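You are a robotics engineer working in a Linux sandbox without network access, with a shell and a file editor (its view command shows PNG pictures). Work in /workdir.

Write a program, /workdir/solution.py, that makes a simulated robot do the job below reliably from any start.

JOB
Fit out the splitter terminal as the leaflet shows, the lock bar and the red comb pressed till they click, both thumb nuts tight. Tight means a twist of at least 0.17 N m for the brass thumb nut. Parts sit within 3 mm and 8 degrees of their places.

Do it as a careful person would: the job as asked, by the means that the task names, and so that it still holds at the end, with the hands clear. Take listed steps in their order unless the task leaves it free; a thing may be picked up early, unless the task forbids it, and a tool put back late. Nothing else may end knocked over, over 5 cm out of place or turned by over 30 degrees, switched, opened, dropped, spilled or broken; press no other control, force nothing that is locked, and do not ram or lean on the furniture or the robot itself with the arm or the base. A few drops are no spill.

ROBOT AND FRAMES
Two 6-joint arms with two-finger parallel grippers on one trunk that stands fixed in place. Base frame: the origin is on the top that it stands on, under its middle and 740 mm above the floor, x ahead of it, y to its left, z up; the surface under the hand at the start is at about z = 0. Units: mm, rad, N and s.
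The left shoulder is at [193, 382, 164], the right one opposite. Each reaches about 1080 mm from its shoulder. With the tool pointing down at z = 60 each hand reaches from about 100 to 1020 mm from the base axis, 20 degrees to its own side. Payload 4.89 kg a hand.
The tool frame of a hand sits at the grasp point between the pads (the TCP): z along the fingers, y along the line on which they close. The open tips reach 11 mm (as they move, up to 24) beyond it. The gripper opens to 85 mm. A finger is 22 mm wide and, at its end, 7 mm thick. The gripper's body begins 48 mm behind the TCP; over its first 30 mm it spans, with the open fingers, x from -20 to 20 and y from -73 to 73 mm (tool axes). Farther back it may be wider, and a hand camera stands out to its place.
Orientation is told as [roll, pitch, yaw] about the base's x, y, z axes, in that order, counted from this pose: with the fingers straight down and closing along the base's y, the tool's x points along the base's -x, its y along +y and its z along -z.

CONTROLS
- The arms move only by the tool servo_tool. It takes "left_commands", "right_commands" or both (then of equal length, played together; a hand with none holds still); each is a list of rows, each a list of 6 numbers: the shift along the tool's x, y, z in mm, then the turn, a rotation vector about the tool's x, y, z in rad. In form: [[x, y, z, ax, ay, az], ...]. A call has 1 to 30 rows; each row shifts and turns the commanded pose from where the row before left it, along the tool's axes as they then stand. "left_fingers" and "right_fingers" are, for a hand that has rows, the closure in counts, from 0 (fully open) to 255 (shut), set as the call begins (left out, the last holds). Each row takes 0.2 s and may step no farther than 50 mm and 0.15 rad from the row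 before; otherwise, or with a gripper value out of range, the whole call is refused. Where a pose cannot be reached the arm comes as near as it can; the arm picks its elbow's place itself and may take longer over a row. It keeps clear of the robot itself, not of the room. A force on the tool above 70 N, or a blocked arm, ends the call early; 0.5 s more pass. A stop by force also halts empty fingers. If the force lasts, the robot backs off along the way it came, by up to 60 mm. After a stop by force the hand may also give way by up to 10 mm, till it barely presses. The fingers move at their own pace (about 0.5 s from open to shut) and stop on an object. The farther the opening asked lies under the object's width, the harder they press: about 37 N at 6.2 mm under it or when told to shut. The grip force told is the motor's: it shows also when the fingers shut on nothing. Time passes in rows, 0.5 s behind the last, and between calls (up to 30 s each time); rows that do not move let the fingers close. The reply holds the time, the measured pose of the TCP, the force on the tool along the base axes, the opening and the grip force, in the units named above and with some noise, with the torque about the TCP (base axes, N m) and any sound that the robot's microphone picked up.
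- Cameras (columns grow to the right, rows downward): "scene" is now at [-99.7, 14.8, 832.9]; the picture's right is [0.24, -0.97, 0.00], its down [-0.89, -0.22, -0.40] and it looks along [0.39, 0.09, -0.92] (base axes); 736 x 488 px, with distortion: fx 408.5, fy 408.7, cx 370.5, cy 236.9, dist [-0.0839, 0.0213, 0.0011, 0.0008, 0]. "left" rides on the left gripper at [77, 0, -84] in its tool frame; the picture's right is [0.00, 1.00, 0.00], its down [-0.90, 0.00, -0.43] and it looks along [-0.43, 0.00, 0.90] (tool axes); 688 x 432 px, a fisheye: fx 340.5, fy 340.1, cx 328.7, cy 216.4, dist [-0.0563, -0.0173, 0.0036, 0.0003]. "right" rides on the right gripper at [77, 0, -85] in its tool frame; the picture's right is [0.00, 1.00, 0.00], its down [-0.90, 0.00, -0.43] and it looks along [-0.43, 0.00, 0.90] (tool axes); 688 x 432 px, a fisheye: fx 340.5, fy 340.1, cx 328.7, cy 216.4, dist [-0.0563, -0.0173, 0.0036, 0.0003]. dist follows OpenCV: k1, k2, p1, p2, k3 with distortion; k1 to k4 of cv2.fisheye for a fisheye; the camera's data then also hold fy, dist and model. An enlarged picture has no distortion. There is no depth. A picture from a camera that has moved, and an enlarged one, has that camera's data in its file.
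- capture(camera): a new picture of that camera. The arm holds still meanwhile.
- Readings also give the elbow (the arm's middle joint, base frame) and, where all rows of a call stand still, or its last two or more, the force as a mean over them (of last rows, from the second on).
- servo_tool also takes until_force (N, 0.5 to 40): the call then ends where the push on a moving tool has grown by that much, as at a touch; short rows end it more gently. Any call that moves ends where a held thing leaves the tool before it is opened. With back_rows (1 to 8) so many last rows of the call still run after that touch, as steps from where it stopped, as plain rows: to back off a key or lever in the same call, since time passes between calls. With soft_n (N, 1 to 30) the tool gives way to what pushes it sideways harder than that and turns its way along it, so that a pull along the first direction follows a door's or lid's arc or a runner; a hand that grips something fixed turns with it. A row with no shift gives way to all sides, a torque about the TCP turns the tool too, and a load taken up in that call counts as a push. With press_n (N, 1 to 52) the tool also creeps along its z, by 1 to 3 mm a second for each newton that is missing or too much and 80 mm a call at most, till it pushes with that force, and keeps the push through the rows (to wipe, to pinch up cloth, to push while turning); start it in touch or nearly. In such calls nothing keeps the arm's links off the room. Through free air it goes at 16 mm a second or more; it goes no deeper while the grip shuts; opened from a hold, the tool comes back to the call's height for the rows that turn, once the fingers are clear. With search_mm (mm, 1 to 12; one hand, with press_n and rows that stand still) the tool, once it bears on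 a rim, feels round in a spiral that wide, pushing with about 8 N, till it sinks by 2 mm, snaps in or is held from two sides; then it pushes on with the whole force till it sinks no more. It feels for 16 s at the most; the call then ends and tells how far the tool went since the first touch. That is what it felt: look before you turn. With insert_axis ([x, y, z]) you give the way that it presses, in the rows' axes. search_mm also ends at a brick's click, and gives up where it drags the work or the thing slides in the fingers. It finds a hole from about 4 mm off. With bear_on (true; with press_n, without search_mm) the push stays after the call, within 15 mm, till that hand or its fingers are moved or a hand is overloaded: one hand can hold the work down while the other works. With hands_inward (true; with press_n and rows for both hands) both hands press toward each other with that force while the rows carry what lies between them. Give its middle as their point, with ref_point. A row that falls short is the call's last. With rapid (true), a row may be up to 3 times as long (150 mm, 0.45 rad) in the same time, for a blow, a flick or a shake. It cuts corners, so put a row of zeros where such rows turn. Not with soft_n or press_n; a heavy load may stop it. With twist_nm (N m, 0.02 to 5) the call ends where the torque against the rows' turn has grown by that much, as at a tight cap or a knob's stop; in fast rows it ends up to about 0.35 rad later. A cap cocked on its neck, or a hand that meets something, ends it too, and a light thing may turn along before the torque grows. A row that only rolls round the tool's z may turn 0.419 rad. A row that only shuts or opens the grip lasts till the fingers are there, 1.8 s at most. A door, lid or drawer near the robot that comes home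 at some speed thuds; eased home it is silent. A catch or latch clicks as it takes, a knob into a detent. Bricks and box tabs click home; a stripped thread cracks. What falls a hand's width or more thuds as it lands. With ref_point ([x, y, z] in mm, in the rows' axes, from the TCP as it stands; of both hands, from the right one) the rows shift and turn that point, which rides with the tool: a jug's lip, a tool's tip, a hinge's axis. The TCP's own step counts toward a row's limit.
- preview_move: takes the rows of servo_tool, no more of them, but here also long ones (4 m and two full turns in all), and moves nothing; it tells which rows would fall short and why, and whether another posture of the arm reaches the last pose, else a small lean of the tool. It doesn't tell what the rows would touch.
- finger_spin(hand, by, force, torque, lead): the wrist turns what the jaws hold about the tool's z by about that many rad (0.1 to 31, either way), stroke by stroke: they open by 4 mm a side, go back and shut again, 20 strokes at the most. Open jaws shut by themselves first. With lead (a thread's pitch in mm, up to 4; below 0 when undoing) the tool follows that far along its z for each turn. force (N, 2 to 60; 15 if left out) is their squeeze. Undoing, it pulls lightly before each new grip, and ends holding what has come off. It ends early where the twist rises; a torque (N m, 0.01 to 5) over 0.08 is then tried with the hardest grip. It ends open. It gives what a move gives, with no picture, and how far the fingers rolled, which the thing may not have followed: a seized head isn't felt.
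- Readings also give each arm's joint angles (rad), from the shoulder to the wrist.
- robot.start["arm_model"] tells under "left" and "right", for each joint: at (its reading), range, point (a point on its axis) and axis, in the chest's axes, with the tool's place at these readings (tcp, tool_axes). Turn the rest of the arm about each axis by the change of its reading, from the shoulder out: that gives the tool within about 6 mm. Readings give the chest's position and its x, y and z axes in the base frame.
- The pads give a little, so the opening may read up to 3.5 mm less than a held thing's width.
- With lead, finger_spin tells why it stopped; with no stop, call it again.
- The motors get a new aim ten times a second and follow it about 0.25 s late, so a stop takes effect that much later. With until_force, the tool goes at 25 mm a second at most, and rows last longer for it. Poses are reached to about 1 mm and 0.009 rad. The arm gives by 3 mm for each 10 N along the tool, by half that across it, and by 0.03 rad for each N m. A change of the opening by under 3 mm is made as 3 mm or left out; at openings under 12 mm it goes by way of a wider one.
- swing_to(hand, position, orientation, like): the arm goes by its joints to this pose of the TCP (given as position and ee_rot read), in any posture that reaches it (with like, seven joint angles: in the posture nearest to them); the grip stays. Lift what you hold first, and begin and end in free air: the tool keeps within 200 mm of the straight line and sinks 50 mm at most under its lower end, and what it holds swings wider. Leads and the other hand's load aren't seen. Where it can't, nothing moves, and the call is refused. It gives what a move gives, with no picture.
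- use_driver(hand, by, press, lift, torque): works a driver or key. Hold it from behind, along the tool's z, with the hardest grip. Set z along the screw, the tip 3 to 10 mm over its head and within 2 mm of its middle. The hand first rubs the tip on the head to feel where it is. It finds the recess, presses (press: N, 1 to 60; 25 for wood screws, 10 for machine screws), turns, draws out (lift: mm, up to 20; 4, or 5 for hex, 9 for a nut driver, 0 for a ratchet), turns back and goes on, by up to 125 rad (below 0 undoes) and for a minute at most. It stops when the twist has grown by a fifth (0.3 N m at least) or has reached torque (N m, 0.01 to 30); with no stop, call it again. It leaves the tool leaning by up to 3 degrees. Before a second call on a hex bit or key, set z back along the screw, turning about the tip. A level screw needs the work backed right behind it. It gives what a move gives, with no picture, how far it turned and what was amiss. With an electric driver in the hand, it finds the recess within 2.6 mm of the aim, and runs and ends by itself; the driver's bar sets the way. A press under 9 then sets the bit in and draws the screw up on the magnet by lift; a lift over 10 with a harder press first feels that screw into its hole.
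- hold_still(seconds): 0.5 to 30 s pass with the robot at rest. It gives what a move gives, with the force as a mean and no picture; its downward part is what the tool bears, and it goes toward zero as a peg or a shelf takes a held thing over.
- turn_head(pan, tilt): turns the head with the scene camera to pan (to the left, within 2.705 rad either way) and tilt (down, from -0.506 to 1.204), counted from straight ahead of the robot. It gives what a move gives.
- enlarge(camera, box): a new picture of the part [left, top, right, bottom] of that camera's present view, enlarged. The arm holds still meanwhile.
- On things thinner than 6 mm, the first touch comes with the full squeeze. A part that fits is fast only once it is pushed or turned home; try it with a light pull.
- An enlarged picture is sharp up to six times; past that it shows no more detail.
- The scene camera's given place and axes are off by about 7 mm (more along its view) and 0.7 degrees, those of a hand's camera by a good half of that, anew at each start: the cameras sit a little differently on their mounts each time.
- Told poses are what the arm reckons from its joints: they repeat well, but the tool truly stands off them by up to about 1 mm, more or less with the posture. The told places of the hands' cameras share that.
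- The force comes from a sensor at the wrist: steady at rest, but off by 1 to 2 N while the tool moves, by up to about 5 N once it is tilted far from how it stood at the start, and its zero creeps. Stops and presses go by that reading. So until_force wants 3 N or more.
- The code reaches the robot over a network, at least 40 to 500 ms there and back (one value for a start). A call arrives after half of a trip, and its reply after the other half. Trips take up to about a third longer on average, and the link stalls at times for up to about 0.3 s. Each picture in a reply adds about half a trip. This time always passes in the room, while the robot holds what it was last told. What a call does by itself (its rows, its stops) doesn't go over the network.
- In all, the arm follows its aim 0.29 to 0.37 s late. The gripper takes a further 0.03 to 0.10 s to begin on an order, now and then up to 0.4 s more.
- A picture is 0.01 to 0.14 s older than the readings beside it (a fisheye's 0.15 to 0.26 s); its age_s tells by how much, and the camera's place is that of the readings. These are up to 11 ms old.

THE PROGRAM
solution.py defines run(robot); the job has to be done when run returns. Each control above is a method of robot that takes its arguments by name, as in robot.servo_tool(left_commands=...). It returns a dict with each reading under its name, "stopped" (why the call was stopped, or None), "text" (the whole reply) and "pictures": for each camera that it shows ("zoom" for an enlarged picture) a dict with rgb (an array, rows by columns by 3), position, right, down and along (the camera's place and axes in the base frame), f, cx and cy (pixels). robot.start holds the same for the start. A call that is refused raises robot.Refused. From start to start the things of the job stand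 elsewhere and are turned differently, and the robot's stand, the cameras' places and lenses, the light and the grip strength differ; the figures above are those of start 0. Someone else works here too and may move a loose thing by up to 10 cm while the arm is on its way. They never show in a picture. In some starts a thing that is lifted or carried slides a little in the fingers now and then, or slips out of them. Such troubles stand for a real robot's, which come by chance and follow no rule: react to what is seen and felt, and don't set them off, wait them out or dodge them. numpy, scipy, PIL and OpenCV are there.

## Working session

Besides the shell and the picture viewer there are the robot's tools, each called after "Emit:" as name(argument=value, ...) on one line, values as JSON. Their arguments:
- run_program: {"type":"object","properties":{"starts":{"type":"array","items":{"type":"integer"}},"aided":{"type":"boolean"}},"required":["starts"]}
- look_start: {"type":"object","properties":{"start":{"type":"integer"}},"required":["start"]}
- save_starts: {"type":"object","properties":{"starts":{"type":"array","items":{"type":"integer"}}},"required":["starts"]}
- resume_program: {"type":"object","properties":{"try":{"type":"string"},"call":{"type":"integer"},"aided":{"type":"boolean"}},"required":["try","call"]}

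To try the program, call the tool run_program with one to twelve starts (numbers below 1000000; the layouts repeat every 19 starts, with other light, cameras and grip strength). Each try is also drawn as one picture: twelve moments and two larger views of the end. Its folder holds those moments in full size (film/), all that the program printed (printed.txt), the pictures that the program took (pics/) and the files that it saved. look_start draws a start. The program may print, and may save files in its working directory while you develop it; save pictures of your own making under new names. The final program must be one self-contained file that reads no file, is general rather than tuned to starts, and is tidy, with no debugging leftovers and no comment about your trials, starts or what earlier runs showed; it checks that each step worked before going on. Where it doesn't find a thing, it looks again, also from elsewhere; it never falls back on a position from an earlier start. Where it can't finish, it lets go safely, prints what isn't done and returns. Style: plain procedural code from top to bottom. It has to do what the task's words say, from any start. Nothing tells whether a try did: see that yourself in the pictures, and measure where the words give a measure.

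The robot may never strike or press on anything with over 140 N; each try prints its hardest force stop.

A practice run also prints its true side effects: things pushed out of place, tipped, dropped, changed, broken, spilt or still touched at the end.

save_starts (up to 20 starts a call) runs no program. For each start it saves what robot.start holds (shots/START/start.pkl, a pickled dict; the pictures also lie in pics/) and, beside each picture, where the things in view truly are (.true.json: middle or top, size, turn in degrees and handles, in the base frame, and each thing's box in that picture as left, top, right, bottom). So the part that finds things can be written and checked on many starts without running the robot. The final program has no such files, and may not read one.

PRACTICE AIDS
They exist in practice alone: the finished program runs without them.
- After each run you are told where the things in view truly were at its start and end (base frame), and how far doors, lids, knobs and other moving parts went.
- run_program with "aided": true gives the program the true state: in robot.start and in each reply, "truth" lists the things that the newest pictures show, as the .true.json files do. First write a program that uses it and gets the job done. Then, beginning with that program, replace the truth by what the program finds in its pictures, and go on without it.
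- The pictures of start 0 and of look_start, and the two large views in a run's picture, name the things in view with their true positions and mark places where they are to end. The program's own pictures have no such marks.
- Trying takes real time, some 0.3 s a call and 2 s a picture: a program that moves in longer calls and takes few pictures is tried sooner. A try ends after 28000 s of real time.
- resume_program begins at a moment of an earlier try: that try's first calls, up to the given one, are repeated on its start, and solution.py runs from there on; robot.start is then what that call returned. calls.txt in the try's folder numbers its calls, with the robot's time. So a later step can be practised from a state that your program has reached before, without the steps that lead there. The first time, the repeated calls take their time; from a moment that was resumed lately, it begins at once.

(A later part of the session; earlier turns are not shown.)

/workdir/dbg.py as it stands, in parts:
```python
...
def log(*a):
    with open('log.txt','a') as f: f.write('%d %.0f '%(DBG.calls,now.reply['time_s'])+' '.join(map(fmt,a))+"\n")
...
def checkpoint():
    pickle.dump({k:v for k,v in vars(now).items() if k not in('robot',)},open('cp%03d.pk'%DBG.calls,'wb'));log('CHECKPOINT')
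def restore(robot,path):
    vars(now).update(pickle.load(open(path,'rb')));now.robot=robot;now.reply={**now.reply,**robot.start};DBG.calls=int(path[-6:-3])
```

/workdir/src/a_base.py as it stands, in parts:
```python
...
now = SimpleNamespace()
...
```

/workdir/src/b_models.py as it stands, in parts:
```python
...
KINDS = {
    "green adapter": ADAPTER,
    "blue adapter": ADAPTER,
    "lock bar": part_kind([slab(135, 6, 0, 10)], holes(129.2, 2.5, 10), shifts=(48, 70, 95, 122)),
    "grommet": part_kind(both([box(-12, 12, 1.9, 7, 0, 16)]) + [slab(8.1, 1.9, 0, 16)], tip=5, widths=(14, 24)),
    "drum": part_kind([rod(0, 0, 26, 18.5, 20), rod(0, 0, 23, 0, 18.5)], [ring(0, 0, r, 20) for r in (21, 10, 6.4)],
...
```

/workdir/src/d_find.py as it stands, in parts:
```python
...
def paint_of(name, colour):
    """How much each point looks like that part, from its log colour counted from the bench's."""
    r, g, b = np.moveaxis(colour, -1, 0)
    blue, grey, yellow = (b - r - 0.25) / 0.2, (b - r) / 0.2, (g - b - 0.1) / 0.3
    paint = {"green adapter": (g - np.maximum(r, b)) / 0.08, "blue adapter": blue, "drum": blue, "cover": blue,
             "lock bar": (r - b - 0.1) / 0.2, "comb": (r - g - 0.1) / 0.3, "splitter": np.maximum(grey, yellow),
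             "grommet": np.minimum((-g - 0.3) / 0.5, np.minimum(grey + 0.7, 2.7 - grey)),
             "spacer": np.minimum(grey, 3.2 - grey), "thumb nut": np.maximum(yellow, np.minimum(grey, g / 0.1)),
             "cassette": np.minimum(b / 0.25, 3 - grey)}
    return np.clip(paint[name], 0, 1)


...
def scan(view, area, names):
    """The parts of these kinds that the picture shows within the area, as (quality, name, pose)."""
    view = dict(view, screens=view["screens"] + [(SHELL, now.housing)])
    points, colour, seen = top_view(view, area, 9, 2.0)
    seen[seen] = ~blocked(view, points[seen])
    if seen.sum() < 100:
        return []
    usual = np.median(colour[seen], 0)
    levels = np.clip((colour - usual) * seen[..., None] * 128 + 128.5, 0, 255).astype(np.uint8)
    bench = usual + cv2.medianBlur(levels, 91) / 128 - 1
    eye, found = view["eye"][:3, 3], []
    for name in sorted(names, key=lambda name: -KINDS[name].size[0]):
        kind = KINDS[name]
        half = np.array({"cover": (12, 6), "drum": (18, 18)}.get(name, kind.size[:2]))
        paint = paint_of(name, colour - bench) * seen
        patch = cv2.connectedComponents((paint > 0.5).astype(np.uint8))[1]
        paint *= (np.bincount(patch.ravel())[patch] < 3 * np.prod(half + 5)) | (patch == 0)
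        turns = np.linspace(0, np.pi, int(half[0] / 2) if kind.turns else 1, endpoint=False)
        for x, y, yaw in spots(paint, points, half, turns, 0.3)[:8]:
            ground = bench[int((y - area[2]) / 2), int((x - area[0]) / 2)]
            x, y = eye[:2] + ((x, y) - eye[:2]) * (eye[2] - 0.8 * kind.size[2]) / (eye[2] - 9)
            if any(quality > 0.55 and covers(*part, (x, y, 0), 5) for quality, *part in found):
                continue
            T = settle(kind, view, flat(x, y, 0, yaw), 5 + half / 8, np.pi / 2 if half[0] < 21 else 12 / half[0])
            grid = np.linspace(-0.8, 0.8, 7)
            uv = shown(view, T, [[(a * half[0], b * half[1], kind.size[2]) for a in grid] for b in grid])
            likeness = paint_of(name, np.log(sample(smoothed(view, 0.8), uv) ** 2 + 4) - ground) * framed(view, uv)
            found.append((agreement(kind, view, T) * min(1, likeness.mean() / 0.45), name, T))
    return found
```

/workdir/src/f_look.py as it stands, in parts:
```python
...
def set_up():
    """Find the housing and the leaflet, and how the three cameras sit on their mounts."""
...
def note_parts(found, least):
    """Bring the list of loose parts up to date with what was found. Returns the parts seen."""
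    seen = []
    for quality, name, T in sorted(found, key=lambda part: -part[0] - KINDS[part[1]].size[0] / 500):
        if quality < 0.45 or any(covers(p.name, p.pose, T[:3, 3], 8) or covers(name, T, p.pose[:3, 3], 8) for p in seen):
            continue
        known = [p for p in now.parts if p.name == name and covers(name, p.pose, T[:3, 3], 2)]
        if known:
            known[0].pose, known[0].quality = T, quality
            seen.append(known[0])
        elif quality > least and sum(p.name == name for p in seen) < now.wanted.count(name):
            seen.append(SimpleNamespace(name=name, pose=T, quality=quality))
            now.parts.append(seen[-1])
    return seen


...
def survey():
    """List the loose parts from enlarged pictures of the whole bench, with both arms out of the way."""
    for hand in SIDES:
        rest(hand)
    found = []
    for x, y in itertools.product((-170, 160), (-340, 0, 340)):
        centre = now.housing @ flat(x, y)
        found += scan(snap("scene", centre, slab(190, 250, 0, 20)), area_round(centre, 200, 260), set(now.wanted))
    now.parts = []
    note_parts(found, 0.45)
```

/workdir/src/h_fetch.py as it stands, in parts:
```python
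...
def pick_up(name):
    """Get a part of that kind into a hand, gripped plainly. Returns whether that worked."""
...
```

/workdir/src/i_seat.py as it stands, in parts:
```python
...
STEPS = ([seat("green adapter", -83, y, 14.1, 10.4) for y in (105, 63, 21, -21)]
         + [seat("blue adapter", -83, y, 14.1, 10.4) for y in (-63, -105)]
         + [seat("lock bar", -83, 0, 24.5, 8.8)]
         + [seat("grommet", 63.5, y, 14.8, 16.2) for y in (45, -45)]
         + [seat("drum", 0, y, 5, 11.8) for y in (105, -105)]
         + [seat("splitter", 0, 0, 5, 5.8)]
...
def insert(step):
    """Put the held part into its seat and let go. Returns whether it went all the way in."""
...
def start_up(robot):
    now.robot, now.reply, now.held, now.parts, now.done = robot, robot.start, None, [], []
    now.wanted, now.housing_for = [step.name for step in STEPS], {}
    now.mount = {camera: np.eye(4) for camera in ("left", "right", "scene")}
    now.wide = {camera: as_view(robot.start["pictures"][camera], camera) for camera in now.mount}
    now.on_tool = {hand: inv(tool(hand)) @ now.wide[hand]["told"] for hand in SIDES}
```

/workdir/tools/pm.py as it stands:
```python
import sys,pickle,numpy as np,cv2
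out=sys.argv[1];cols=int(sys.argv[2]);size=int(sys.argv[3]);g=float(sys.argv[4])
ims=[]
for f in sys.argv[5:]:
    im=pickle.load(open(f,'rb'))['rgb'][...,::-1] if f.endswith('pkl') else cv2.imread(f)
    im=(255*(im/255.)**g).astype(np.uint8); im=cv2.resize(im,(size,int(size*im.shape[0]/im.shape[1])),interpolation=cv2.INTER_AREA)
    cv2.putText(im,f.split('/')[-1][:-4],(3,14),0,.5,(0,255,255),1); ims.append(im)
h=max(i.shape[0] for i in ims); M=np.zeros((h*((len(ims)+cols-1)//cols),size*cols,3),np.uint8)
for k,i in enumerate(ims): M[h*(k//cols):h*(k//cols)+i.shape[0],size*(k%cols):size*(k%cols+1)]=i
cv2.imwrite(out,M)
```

View /workdir/v/a.png

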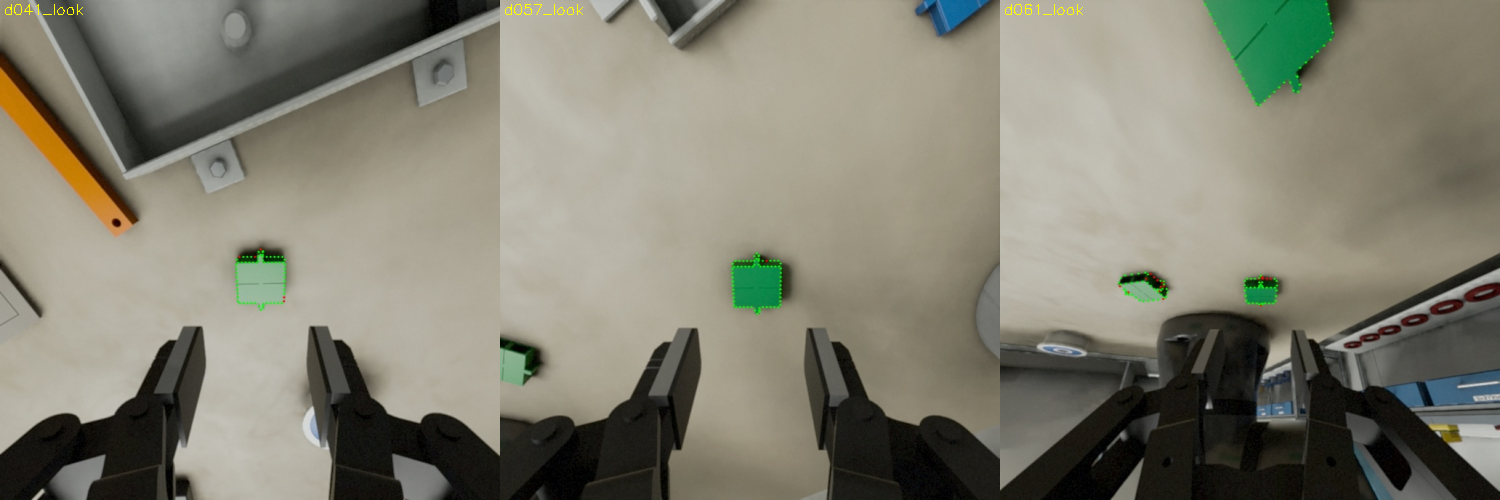

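```bash
cd /workdir && python - <<'E'
s=open('src/d_find.py').read()
s=s.replace("    blue, grey, yellow = (b - r - 0.25) / 0.2, (b - r) / 0.2, (g - b - 0.1) / 0.3\n","    blue = np.minimum((b - r - 0.25) / 0.2, (b - g - 0.1) / 0.12)\n    grey, yellow = (b - r) / 0.2, (np.minimum(r, g) - b - 0.1) / 0.3\n")
s=s.replace("for name in sorted(names, key=lambda name: -KINDS[name].size[0]):","for name in sorted(set(names), key=lambda name: (-KINDS[name].size[0], name)):")
open('src/d_find.py','w').write(s)
s=open('src/f_look.py').read().replace("set(now.wanted)","now.wanted");open('src/f_look.py','w').write(s)
s=open('src/h_fetch.py').read().replace("set(now.wanted)","now.wanted");open('src/h_fetch.py','w').write(s)
E
cat > exp.py <<'E'
RESUME='/workdir/runs/015_start7/cp053.pk'
def run(robot):
    if RESUME: restore(robot,RESUME)
    else:
        start_up(robot);set_up();survey()
        log([(p.name[:7],round(p.quality*100)) for p in now.parts]);checkpoint()
    for step in STEPS[len(now.done):]:
        if not(pick_up(step.name) and insert(step)): log('FAILED',step.name);break
        now.done.append(step);now.wanted.remove(step.name);checkpoint()
E
./mk
```

```text
(no output)
```

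Emit:
resume_program(try="015_start7", call=53)

```text
start 7: the program ran to its end; ended at 384 s after 162 calls; force stops 0; side effects: term bar is still touched; picture: runs/016_start7/film.png
truly, at the start (base frame, mm): black splitter block middle [526.0, 377.0, 7.0], turned -109.0 degrees; green duplex adapter middle [107.0, 151.0, 5.0], turned -32.0 degrees; green duplex adapter middle [367.0, 195.0, 5.0], turned -110.0 degrees; green duplex adapter middle [148.0, 318.0, 5.0], turned 36.0 degrees; blue duplex adapter middle [177.0, 9.0, 5.0], turned 94.0 degrees; blue duplex adapter middle [424.0, 508.0, 5.0], turned 9.0 degrees; routing drum middle [254.0, 508.0, 10.0], turned -18.0 degrees; cable grommet middle [461.0, 251.0, 8.0], turned 7.0 degrees; tray spacer middle [227.0, -234.0, 9.0], turned 104.0 degrees; routing drum middle [353.0, 306.0, 10.0], turned -34.0 degrees; cable grommet middle [353.0, 426.0, 8.0], turned -100.0 degrees; tray spacer middle [209.0, -305.0, 9.0], turned 30.0 degrees; cream splice cassette middle [334.0, -258.0, 6.0], turned -152.0 degrees; clear cassette cover middle [477.0, -513.0, 8.0], turned -92.0 degrees; orange lock bar middle [451.0, 9.0, 5.0], turned 102.0 degrees; brass thumb nut middle [350.0, -362.0, 9.0], turned 160.0 degrees
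truly, at the end (base frame, mm): black splitter block middle [526.0, 377.0, 7.0], turned -109.0 degrees; green duplex adapter middle [252.0, 43.0, 19.0], turned -90.0 degrees; green duplex adapter middle [252.0, 85.0, 19.0], turned -90.0 degrees; green duplex adapter middle [252.0, 0.0, 19.0], turned 90.0 degrees; green duplex adapter middle [252.0, -41.0, 19.0], turned -90.0 degrees; blue duplex adapter middle [252.0, -83.0, 19.0], turned 90.0 degrees; blue duplex adapter middle [252.0, -125.0, 19.0], turned -90.0 degrees; routing drum middle [254.0, 508.0, 10.0], turned -18.0 degrees; cable grommet middle [461.0, 251.0, 8.0], turned 7.0 degrees; tray spacer middle [227.0, -234.0, 9.0], turned 104.0 degrees; routing drum middle [353.0, 306.0, 10.0], turned -34.0 degrees; cable grommet middle [353.0, 426.0, 8.0], turned -100.0 degrees; tray spacer middle [209.0, -305.0, 9.0], turned 30.0 degrees; cream splice cassette middle [334.0, -258.0, 6.0], turned -152.0 degrees; clear cassette cover middle [477.0, -513.0, 8.0], turned -92.0 degrees; orange lock bar middle [252.0, -13.0, 38.0], turned 90.0 degrees
```

```bash
cd /workdir/runs/016_start7; cat log.txt; cd ../..; rm -f v/*; python tools/pm.py v/a.png 3 600 1 $(ls runs/016_start7/d*.jpg | tail -9 | head -6)
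```

```text
61 118 take green adapter left True short -0.35 width 27.20 38.70 [-1.1 0. 0.3]
66 131 load [1.11 0.36 -0.42 -0.07 -4.77 1. ] 0.79
66 131 seat [-1.03 0.4 0.01 -0.09 -1.1 -0.11] 0.72
68 135 insert green adapter miss [0.4 -0.03 -0.58 5.28 2.23 2.04] short 8.78 [-0.3 0.3 1. ] stopped in row 5 (left hand)
70 136 load [-0.44 -0.08 0.45 -0. -7.22 -0.11] 0.87
70 136 seat [-1.07 0.13 -0.02 -0.11 -1.01 -0.28] 0.75
72 139 insert green adapter miss [0.35 -0.64 0.46 -3.65 4.99 1.98] short 8.55 [-1.4 0.7 0.3] stopped in row 5 (left hand)
74 141 load [0.26 0.31 0.26 -0.02 -7.74 -1.26] 0.90
74 141 seat [-1.2 0.35 0.02 -0.09 -1.06 0.14] 0.74
76 145 insert green adapter miss [0.02 0.34 -0.17 -3.56 -2.73 -5.35] short 0.57 [-0.7 -0.5 0.3] stopped in row 8 (left hand)
78 148 CHECKPOINT
85 159 take green adapter left False short -0.09 width 27.60 38.40 [-1.1 -0.5 0.2]
90 174 put down [111.26 154.57] -0.19 stopped in row 10 (left hand)
99 187 take green adapter left True short -0.05 width 27.20 38.50 [-0.9 -0.2 1.1]
104 199 load [0.99 0.56 0.08 -0.25 0.45 2.2 ] 0.89
104 199 seat [-1.13 0.25 0.27 0.08 -1.33 -0.67] 0.72
106 203 insert green adapter miss [0.31 -0.15 -0.12 -4.78 -6.37 -3.7 ] short 0.12 [-1.5 2.4 4.7] None
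108 206 CHECKPOINT
116 223 take green adapter right False short 0.25 width 34.50 38.90 [0. -0.6 1.9]
120 230 put down [195.43 279.45] 0.35 stopped in row 10 (right hand)
129 243 take green adapter right True short 0.05 width 27.60 38.40 [0. -0.4 0.7]
133 251 load [1.48 1.7 -3.11 0.08 -1.26 -0.96] 0.81
133 251 seat [-0.33 -0.13 0.01 -0.4 -0.95 -0.04] 0.70
135 255 insert green adapter miss [-0.29 0.78 -0.03 -0.7 -1.05 -0.24] short 7.03 [0. 0.1 1.1] stopped in row 6 (right hand)
137 256 load [-2.34 0.58 2.41 -0.05 -0.01 1.79] 0.53
137 256 seat [-0.19 0.14 -0.04 -0.32 -0.95 -0.3 ] 0.71
139 261 insert green adapter miss [-0.31 0.42 0.21 -0.65 -1.14 -2.3 ] short -0.21 [0.3 -1.2 0.9] stopped in row 8 (right hand)
141 263 CHECKPOINT
149 280 take blue adapter left True short 0.45 width 27.20 38.60 [-1.1 -0.2 0.8]
153 285 load [-1.92 -0.94 0.27 0.06 -4.46 -0.34] 0.83
153 285 seat [-0.17 -0.49 0.07 -0.05 -0.24 -0.63] 0.69
155 290 insert blue adapter miss [-0.13 -0.18 -0.73 -0.02 2.43 1.28] short -0.17 [-0.6 -0.4 1.1] stopped in row 9 (left hand)
157 292 CHECKPOINT
164 306 take blue adapter left False short 0.38 width 27.20 38.70 [-0.4 -0.2 1. ]
168 312 put down [423.63 429.14] 0.28 stopped in row 9 (left hand)
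177 326 take blue adapter left True short -0.25 width 27.20 38.00 [-1. 0.5 0.9]
181 333 load [0.18 1. -0.51 -0.01 9.83 1.85] 0.81
181 333 seat [-0.07 -0.44 -0.12 -0.13 -0.54 -0.31] 0.63
183 337 insert blue adapter miss [-0.09 -0.39 -0.24 -3.79 0.88 -2.59] short 0.34 [-0.8 -0.4 1.1] stopped in row 8 (left hand)
185 340 CHECKPOINT
188 343 moved lock bar [453.68 7.98] [453.87 -6.8 ]
196 361 take lock bar right True short 0.51 width 12.00 33.70 [-0.3 0.2 0.3]
200 366 load [6.84 -1.86 4.76 -0.03 -8.84 -0.77] 0.81
200 366 seat [-0.29 0.62 -0.09 0.03 -0.29 -1.42] 0.71
202 369 insert lock bar miss [0.55 -0.23 -0.31 0.71 4.61 3.19] short 9.40 [-0.1 0. 1.6] stopped in row 5 (right hand)
204 370 load [11.56 0.04 3.8 -0. 6.89 1.36] 0.83
204 370 seat [-0.43 0.29 -0.07 0.17 -0.29 -0.36] 0.71
206 374 insert lock bar miss [5.17 0.39 -1.68 -1.29 15.59 -4.08] short 13.08 [0.1 1.3 0.8] stopped in row 3 (right hand)
208 375 load [0.22 0.15 -2.05 -0.04 0.92 -0.78] 0.90
208 375 seat [-0.46 0.16 -0.16 0.12 -0.22 -0.46] 0.74
210 378 insert lock bar miss [4.34 1.09 -2.38 2.57 5.72 1.57] short 10.68 [0.2 0.2 0.6] stopped in row 5 (right hand)
212 380 load [4.03 -0.67 0.3 0.02 -4.92 3.33] 0.91
212 380 seat [0.12 0.33 -0.14 -0.06 -0.34 -0.1 ] 0.72
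214 383 insert lock bar miss [5.87 0.6 -3.23 -1.26 19.81 -2.36] short 11.80 [0. 1.4 0.1] stopped in row 4 (right hand)
215 384 FAILED lock bar
```

View /workdir/v/a.png

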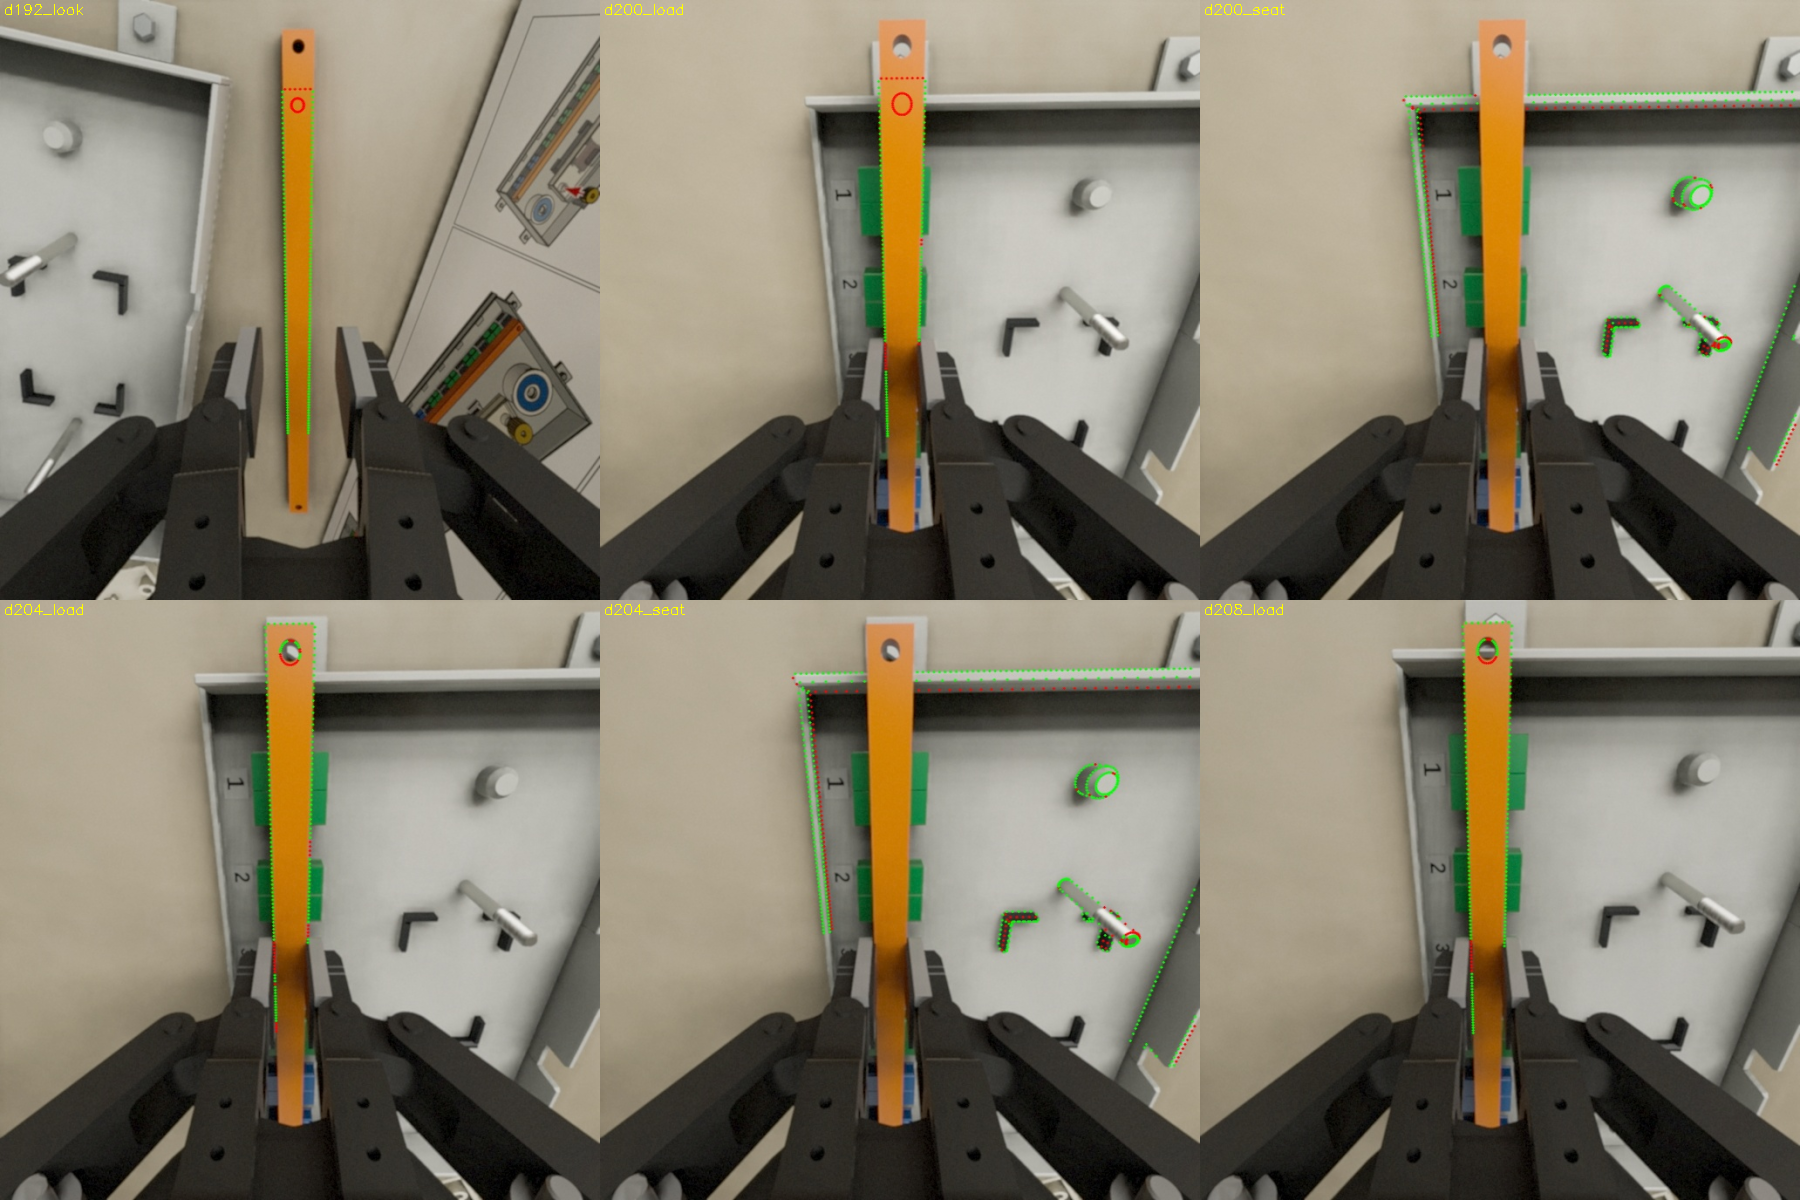

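```bash
cd /workdir && ls && wc -l src/*.py dbg.py exp.py && cat mk && cat src/a_base.py src/b_models.py
```

```text
__pycache__
dbg.py
exp.py
meas
mk
pics
runs
shots
solution.py
src
start0
tools
v
   58 src/a_base.py
  116 src/b_models.py
  189 src/c_vision.py
  123 src/d_find.py
  232 src/e_arm.py
  134 src/f_look.py
   85 src/g_grasp.py
   88 src/h_fetch.py
  110 src/i_seat.py
   26 dbg.py
    9 exp.py
 1170 total
#!/bin/sh
cd /workdir; cat src/*.py dbg.py exp.py > solution.py; python -m py_compile solution.py
"""Fit out the splitter terminal: find the parts, seat them in the leaflet's order, check each."""
import itertools
from types import SimpleNamespace

import cv2
import numpy as np
from scipy.optimize import least_squares
from scipy.spatial import ConvexHull
from scipy.spatial.transform import Rotation

# All that is known at the moment: the robot, its last reply, the bench and the parts.
now = SimpleNamespace()


# ---------------------------------------------------------------- poses (4 x 4, mm and rad)

def pose(shift=(0, 0, 0), turn=(0, 0, 0)):
    T = np.eye(4)
    T[:3, :3] = cv2.Rodrigues(np.array(turn, float))[0]
    T[:3, 3] = shift
    return T


def flat(x=0, y=0, z=0, yaw=0):
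    return pose((x, y, z), (0, 0, yaw))


def twist(six):
    return pose(six[:3], six[3:])


def six_of(T):
    return np.r_[T[:3, 3], Rotation.from_matrix(T[:3, :3]).as_rotvec()]


def inv(T):
    return np.linalg.inv(T)


def carry(T, points):
    return np.asarray(points, float) @ T[:3, :3].T + T[:3, 3]


def yaw_of(T):
    return np.arctan2(T[1, 0], T[0, 0])


def apart(A, B):
    """Distance between two poses, seen from above."""
    return np.hypot(*(A[:2, 3] - B[:2, 3]))


def unit(v):
    return v / np.maximum(np.linalg.norm(v, axis=-1, keepdims=True), 1e-9)


DOWN = pose(turn=(0, np.pi, 0))


# ---------------------------------------------------------------- shapes of the things

def rect(x0, x1, y0, y1, z):
    return [(x0, y0, z), (x1, y0, z), (x1, y1, z), (x0, y1, z)]


def ring(x, y, r, z, corners=32):
    return [(x + r * np.cos(a), y + r * np.sin(a), z)
            for a in np.arange(corners) * 2 * np.pi / corners]


def box(x0, x1, y0, y1, z0, z1):
    return rect(x0, x1, y0, y1, z0) + rect(x0, x1, y0, y1, z1)


def rod(x, y, r, z0, z1):
    return ring(x, y, r, z0) + ring(x, y, r, z1)


def both(solids):
    return solids + [np.array(s) * (1, -1, 1) for s in solids]


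def four(solids):
    return both(solids + [np.array(s) * (-1, 1, 1) for s in solids])


def shape(solids, marks=()):
    """Edges of convex solids and of flat outlines drawn on them, with the faces at each edge."""
    ends, faces, owner, hulls = [], [], [], []
    for k, solid in enumerate(solids):
        hull = ConvexHull(solid)
        hulls.append(np.unique(hull.equations.round(6), axis=0))
        for f, (corners, neighbours) in enumerate(zip(hull.simplices, hull.neighbors)):
            for c, g in enumerate(neighbours):
                a, b = hull.equations[f, :3], hull.equations[g, :3]
                if g > f and a @ b < 0.9999:
                    ends.append(hull.points[np.delete(corners, c)])
                    faces.append((a, b))
                    owner.append(k)
    for mark in marks:
        for a, b in zip(mark, np.roll(mark, 1, axis=0)):
            ends.append((a, b))
            faces.append(((0, 0, 1), (0, 0, 0)))
            owner.append(-1)
    return SimpleNamespace(ends=np.array(ends, float), faces=np.array(faces, float),
                           owner=np.array(owner), hulls=hulls)


def housing_shape():
    """Origin on the bench between the two studs, x toward the back wall, y to the left."""
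    solids = both([
        rod(0, 58, 2.95, 5, 53) + ring(0, 58, 2, 53.9),                              # stud
        rod(0, 105, 6, 5, 13.8) + ring(0, 105, 4, 16.8),                             # peg
        rod(-83, 129.1, 2, 24.5, 31.8) + ring(-83, 129.1, 1.2, 33.3),                # pin
        box(-112, 65, 137.3, 139.5, 5, 31),                                          # side wall
        box(62, 65, 53.5, 137.3, 5, 29) + rect(62.45, 64.55, 54.65, 137.3, 31),      # back wall
        box(62, 65, 36.5, 53.5, 5, 14.8)])                                           # notch
    solids += four([
        box(23.55, 26.95, 24.1, 40.5, 5, 9) + rect(24.6, 26.95, 24.1, 40.5, 10.8),   # brackets
        box(12.1, 26.95, 40.5, 43.9, 5, 9) + rect(12.1, 26.95, 41.55, 43.9, 10.8)])
    solids += [box(62, 65, -36.5, 36.5, 5, 29) + rect(62.45, 64.55, -35.35, 35.35, 31),
               box(-115.1, -112.1, -137.3, 137.3, 5, 10.6),                          # front wall
               box(-87.95, -78.05, -135.2, 135.2, 5, 14.1)]                          # port rail
    solids += both([box(-87.95, -78.05, 123.5, 135.2, 14.1, 24.5)])
    solids += [box(-87.95, -78.05, y - 2.5, y + 2.5, 14.1, 24.5) for y in (-84, -42, 0, 42, 84)]
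    for port in (21, 63, 105):
        jaws = four([box(1.9, 4.95, 13.3, 18.5, 14.1, 22.6) + rect(3, 4.95, 14.45, 18.5, 24.5)])
        solids += both([jaw + np.array((-83, port, 0)) for jaw in jaws])
    return shape(solids)


def slab(x, y, z0, z1):
    return box(-x, x, -y, y, z0, z1)


def holes(x, r, z):
    return [ring(-x, 0, r, z), ring(x, 0, r, z)]


def part_kind(solids, marks=(), turns=True, tip=2.5, widths=None, shifts=(0,)):
    """Origin in the middle of the underside, x the long way. It is held across y (or across x, if a
    second width is given), with the finger tips that far over its underside, at one of the shifts."""
    kind = shape(solids, marks)
    kind.size, kind.turns, kind.tip, kind.shifts = np.vstack(solids).max(0), turns, tip, shifts
    kind.widths = widths or (2 * kind.size[1],)
    return kind


HOUSING = housing_shape()
SHELL = shape([box(-115, -112, -139.5, 139.5, 0, 10.6), box(-112, 65, -139.5, 139.5, 0, 31),
               box(24, 50, -163, 163, 0, 8), box(-86, -60, -163, 163, 0, 8)])
ADAPTER = part_kind([slab(12.7, 13.5, 0, 9.2), box(12.7, 17.2, -1.2, 1.2, 0, 9.2), box(-17.2, -12.7, -1.2, 1.2, 0, 9.2)],
                    widths=(27, 34.4))
KINDS = {
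    "green adapter": ADAPTER,
    "blue adapter": ADAPTER,
    "lock bar": part_kind([slab(135, 6, 0, 10)], holes(129.2, 2.5, 10), shifts=(48, 70, 95, 122)),
    "grommet": part_kind(both([box(-12, 12, 1.9, 7, 0, 16)]) + [slab(8.1, 1.9, 0, 16)], tip=5, widths=(14, 24)),
    "drum": part_kind([rod(0, 0, 26, 18.5, 20), rod(0, 0, 23, 0, 18.5)], [ring(0, 0, r, 20) for r in (21, 10, 6.4)],
                      turns=False, tip=9),
    "splitter": part_kind([slab(40, 23, 0, 14)], [rect(-30.2, 30.2, -16.2, 16.2, 14)], tip=4, shifts=(0, 22, -22)),
    "spacer": part_kind([rod(0, 0, 8, 0, 18)], [ring(0, 0, 3.4, 18)], turns=False, tip=6),
    "cassette": part_kind(
        both([box(-70, 70, 25, 28, 0, 11.3)]) + [box(67, 70, -25, 25, 0, 11.3), box(-70, -67, -25, 25, 0, 11.3),
                                                 slab(67, 25, 0, 2), rod(58, 0, 7, 2, 11.3), rod(-58, 0, 7, 2, 11.3)]
        + four([box(20.6, 23.1, 7, 15, 2, 6.7), box(12, 20.6, 12.6, 15, 2, 6.7)]), holes(58, 3.5, 11.3),
        tip=3, shifts=(0, 25, -25, 50, -50)),
    "comb": part_kind([slab(20, 12.1, 0, 7)], tip=3, widths=(24.2, 40)),
    "cover": part_kind([slab(70, 28, 0, 2.5), slab(12, 6, 2.5, 14) + rect(-11, 11, -5, 5, 15)], holes(58, 3.5, 2.5),
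                       tip=5.5, widths=(12, 24)),
    "thumb nut": part_kind([rod(0, 0, 12, 4, 18)], [ring(0, 0, 3.3, 18)], turns=False, tip=7)}
LEAFLET = shape([box(0, 310, -210, 210, -3, 0)],
                [rect(7, 94.5, -202, 202, 0), rect(7, 94.5, -40.5, 121.5, 0), rect(11, 77, -172.5, -69, 0)])
LEAFLET_LEAN = pose(turn=(0, -1.06, 0))
```

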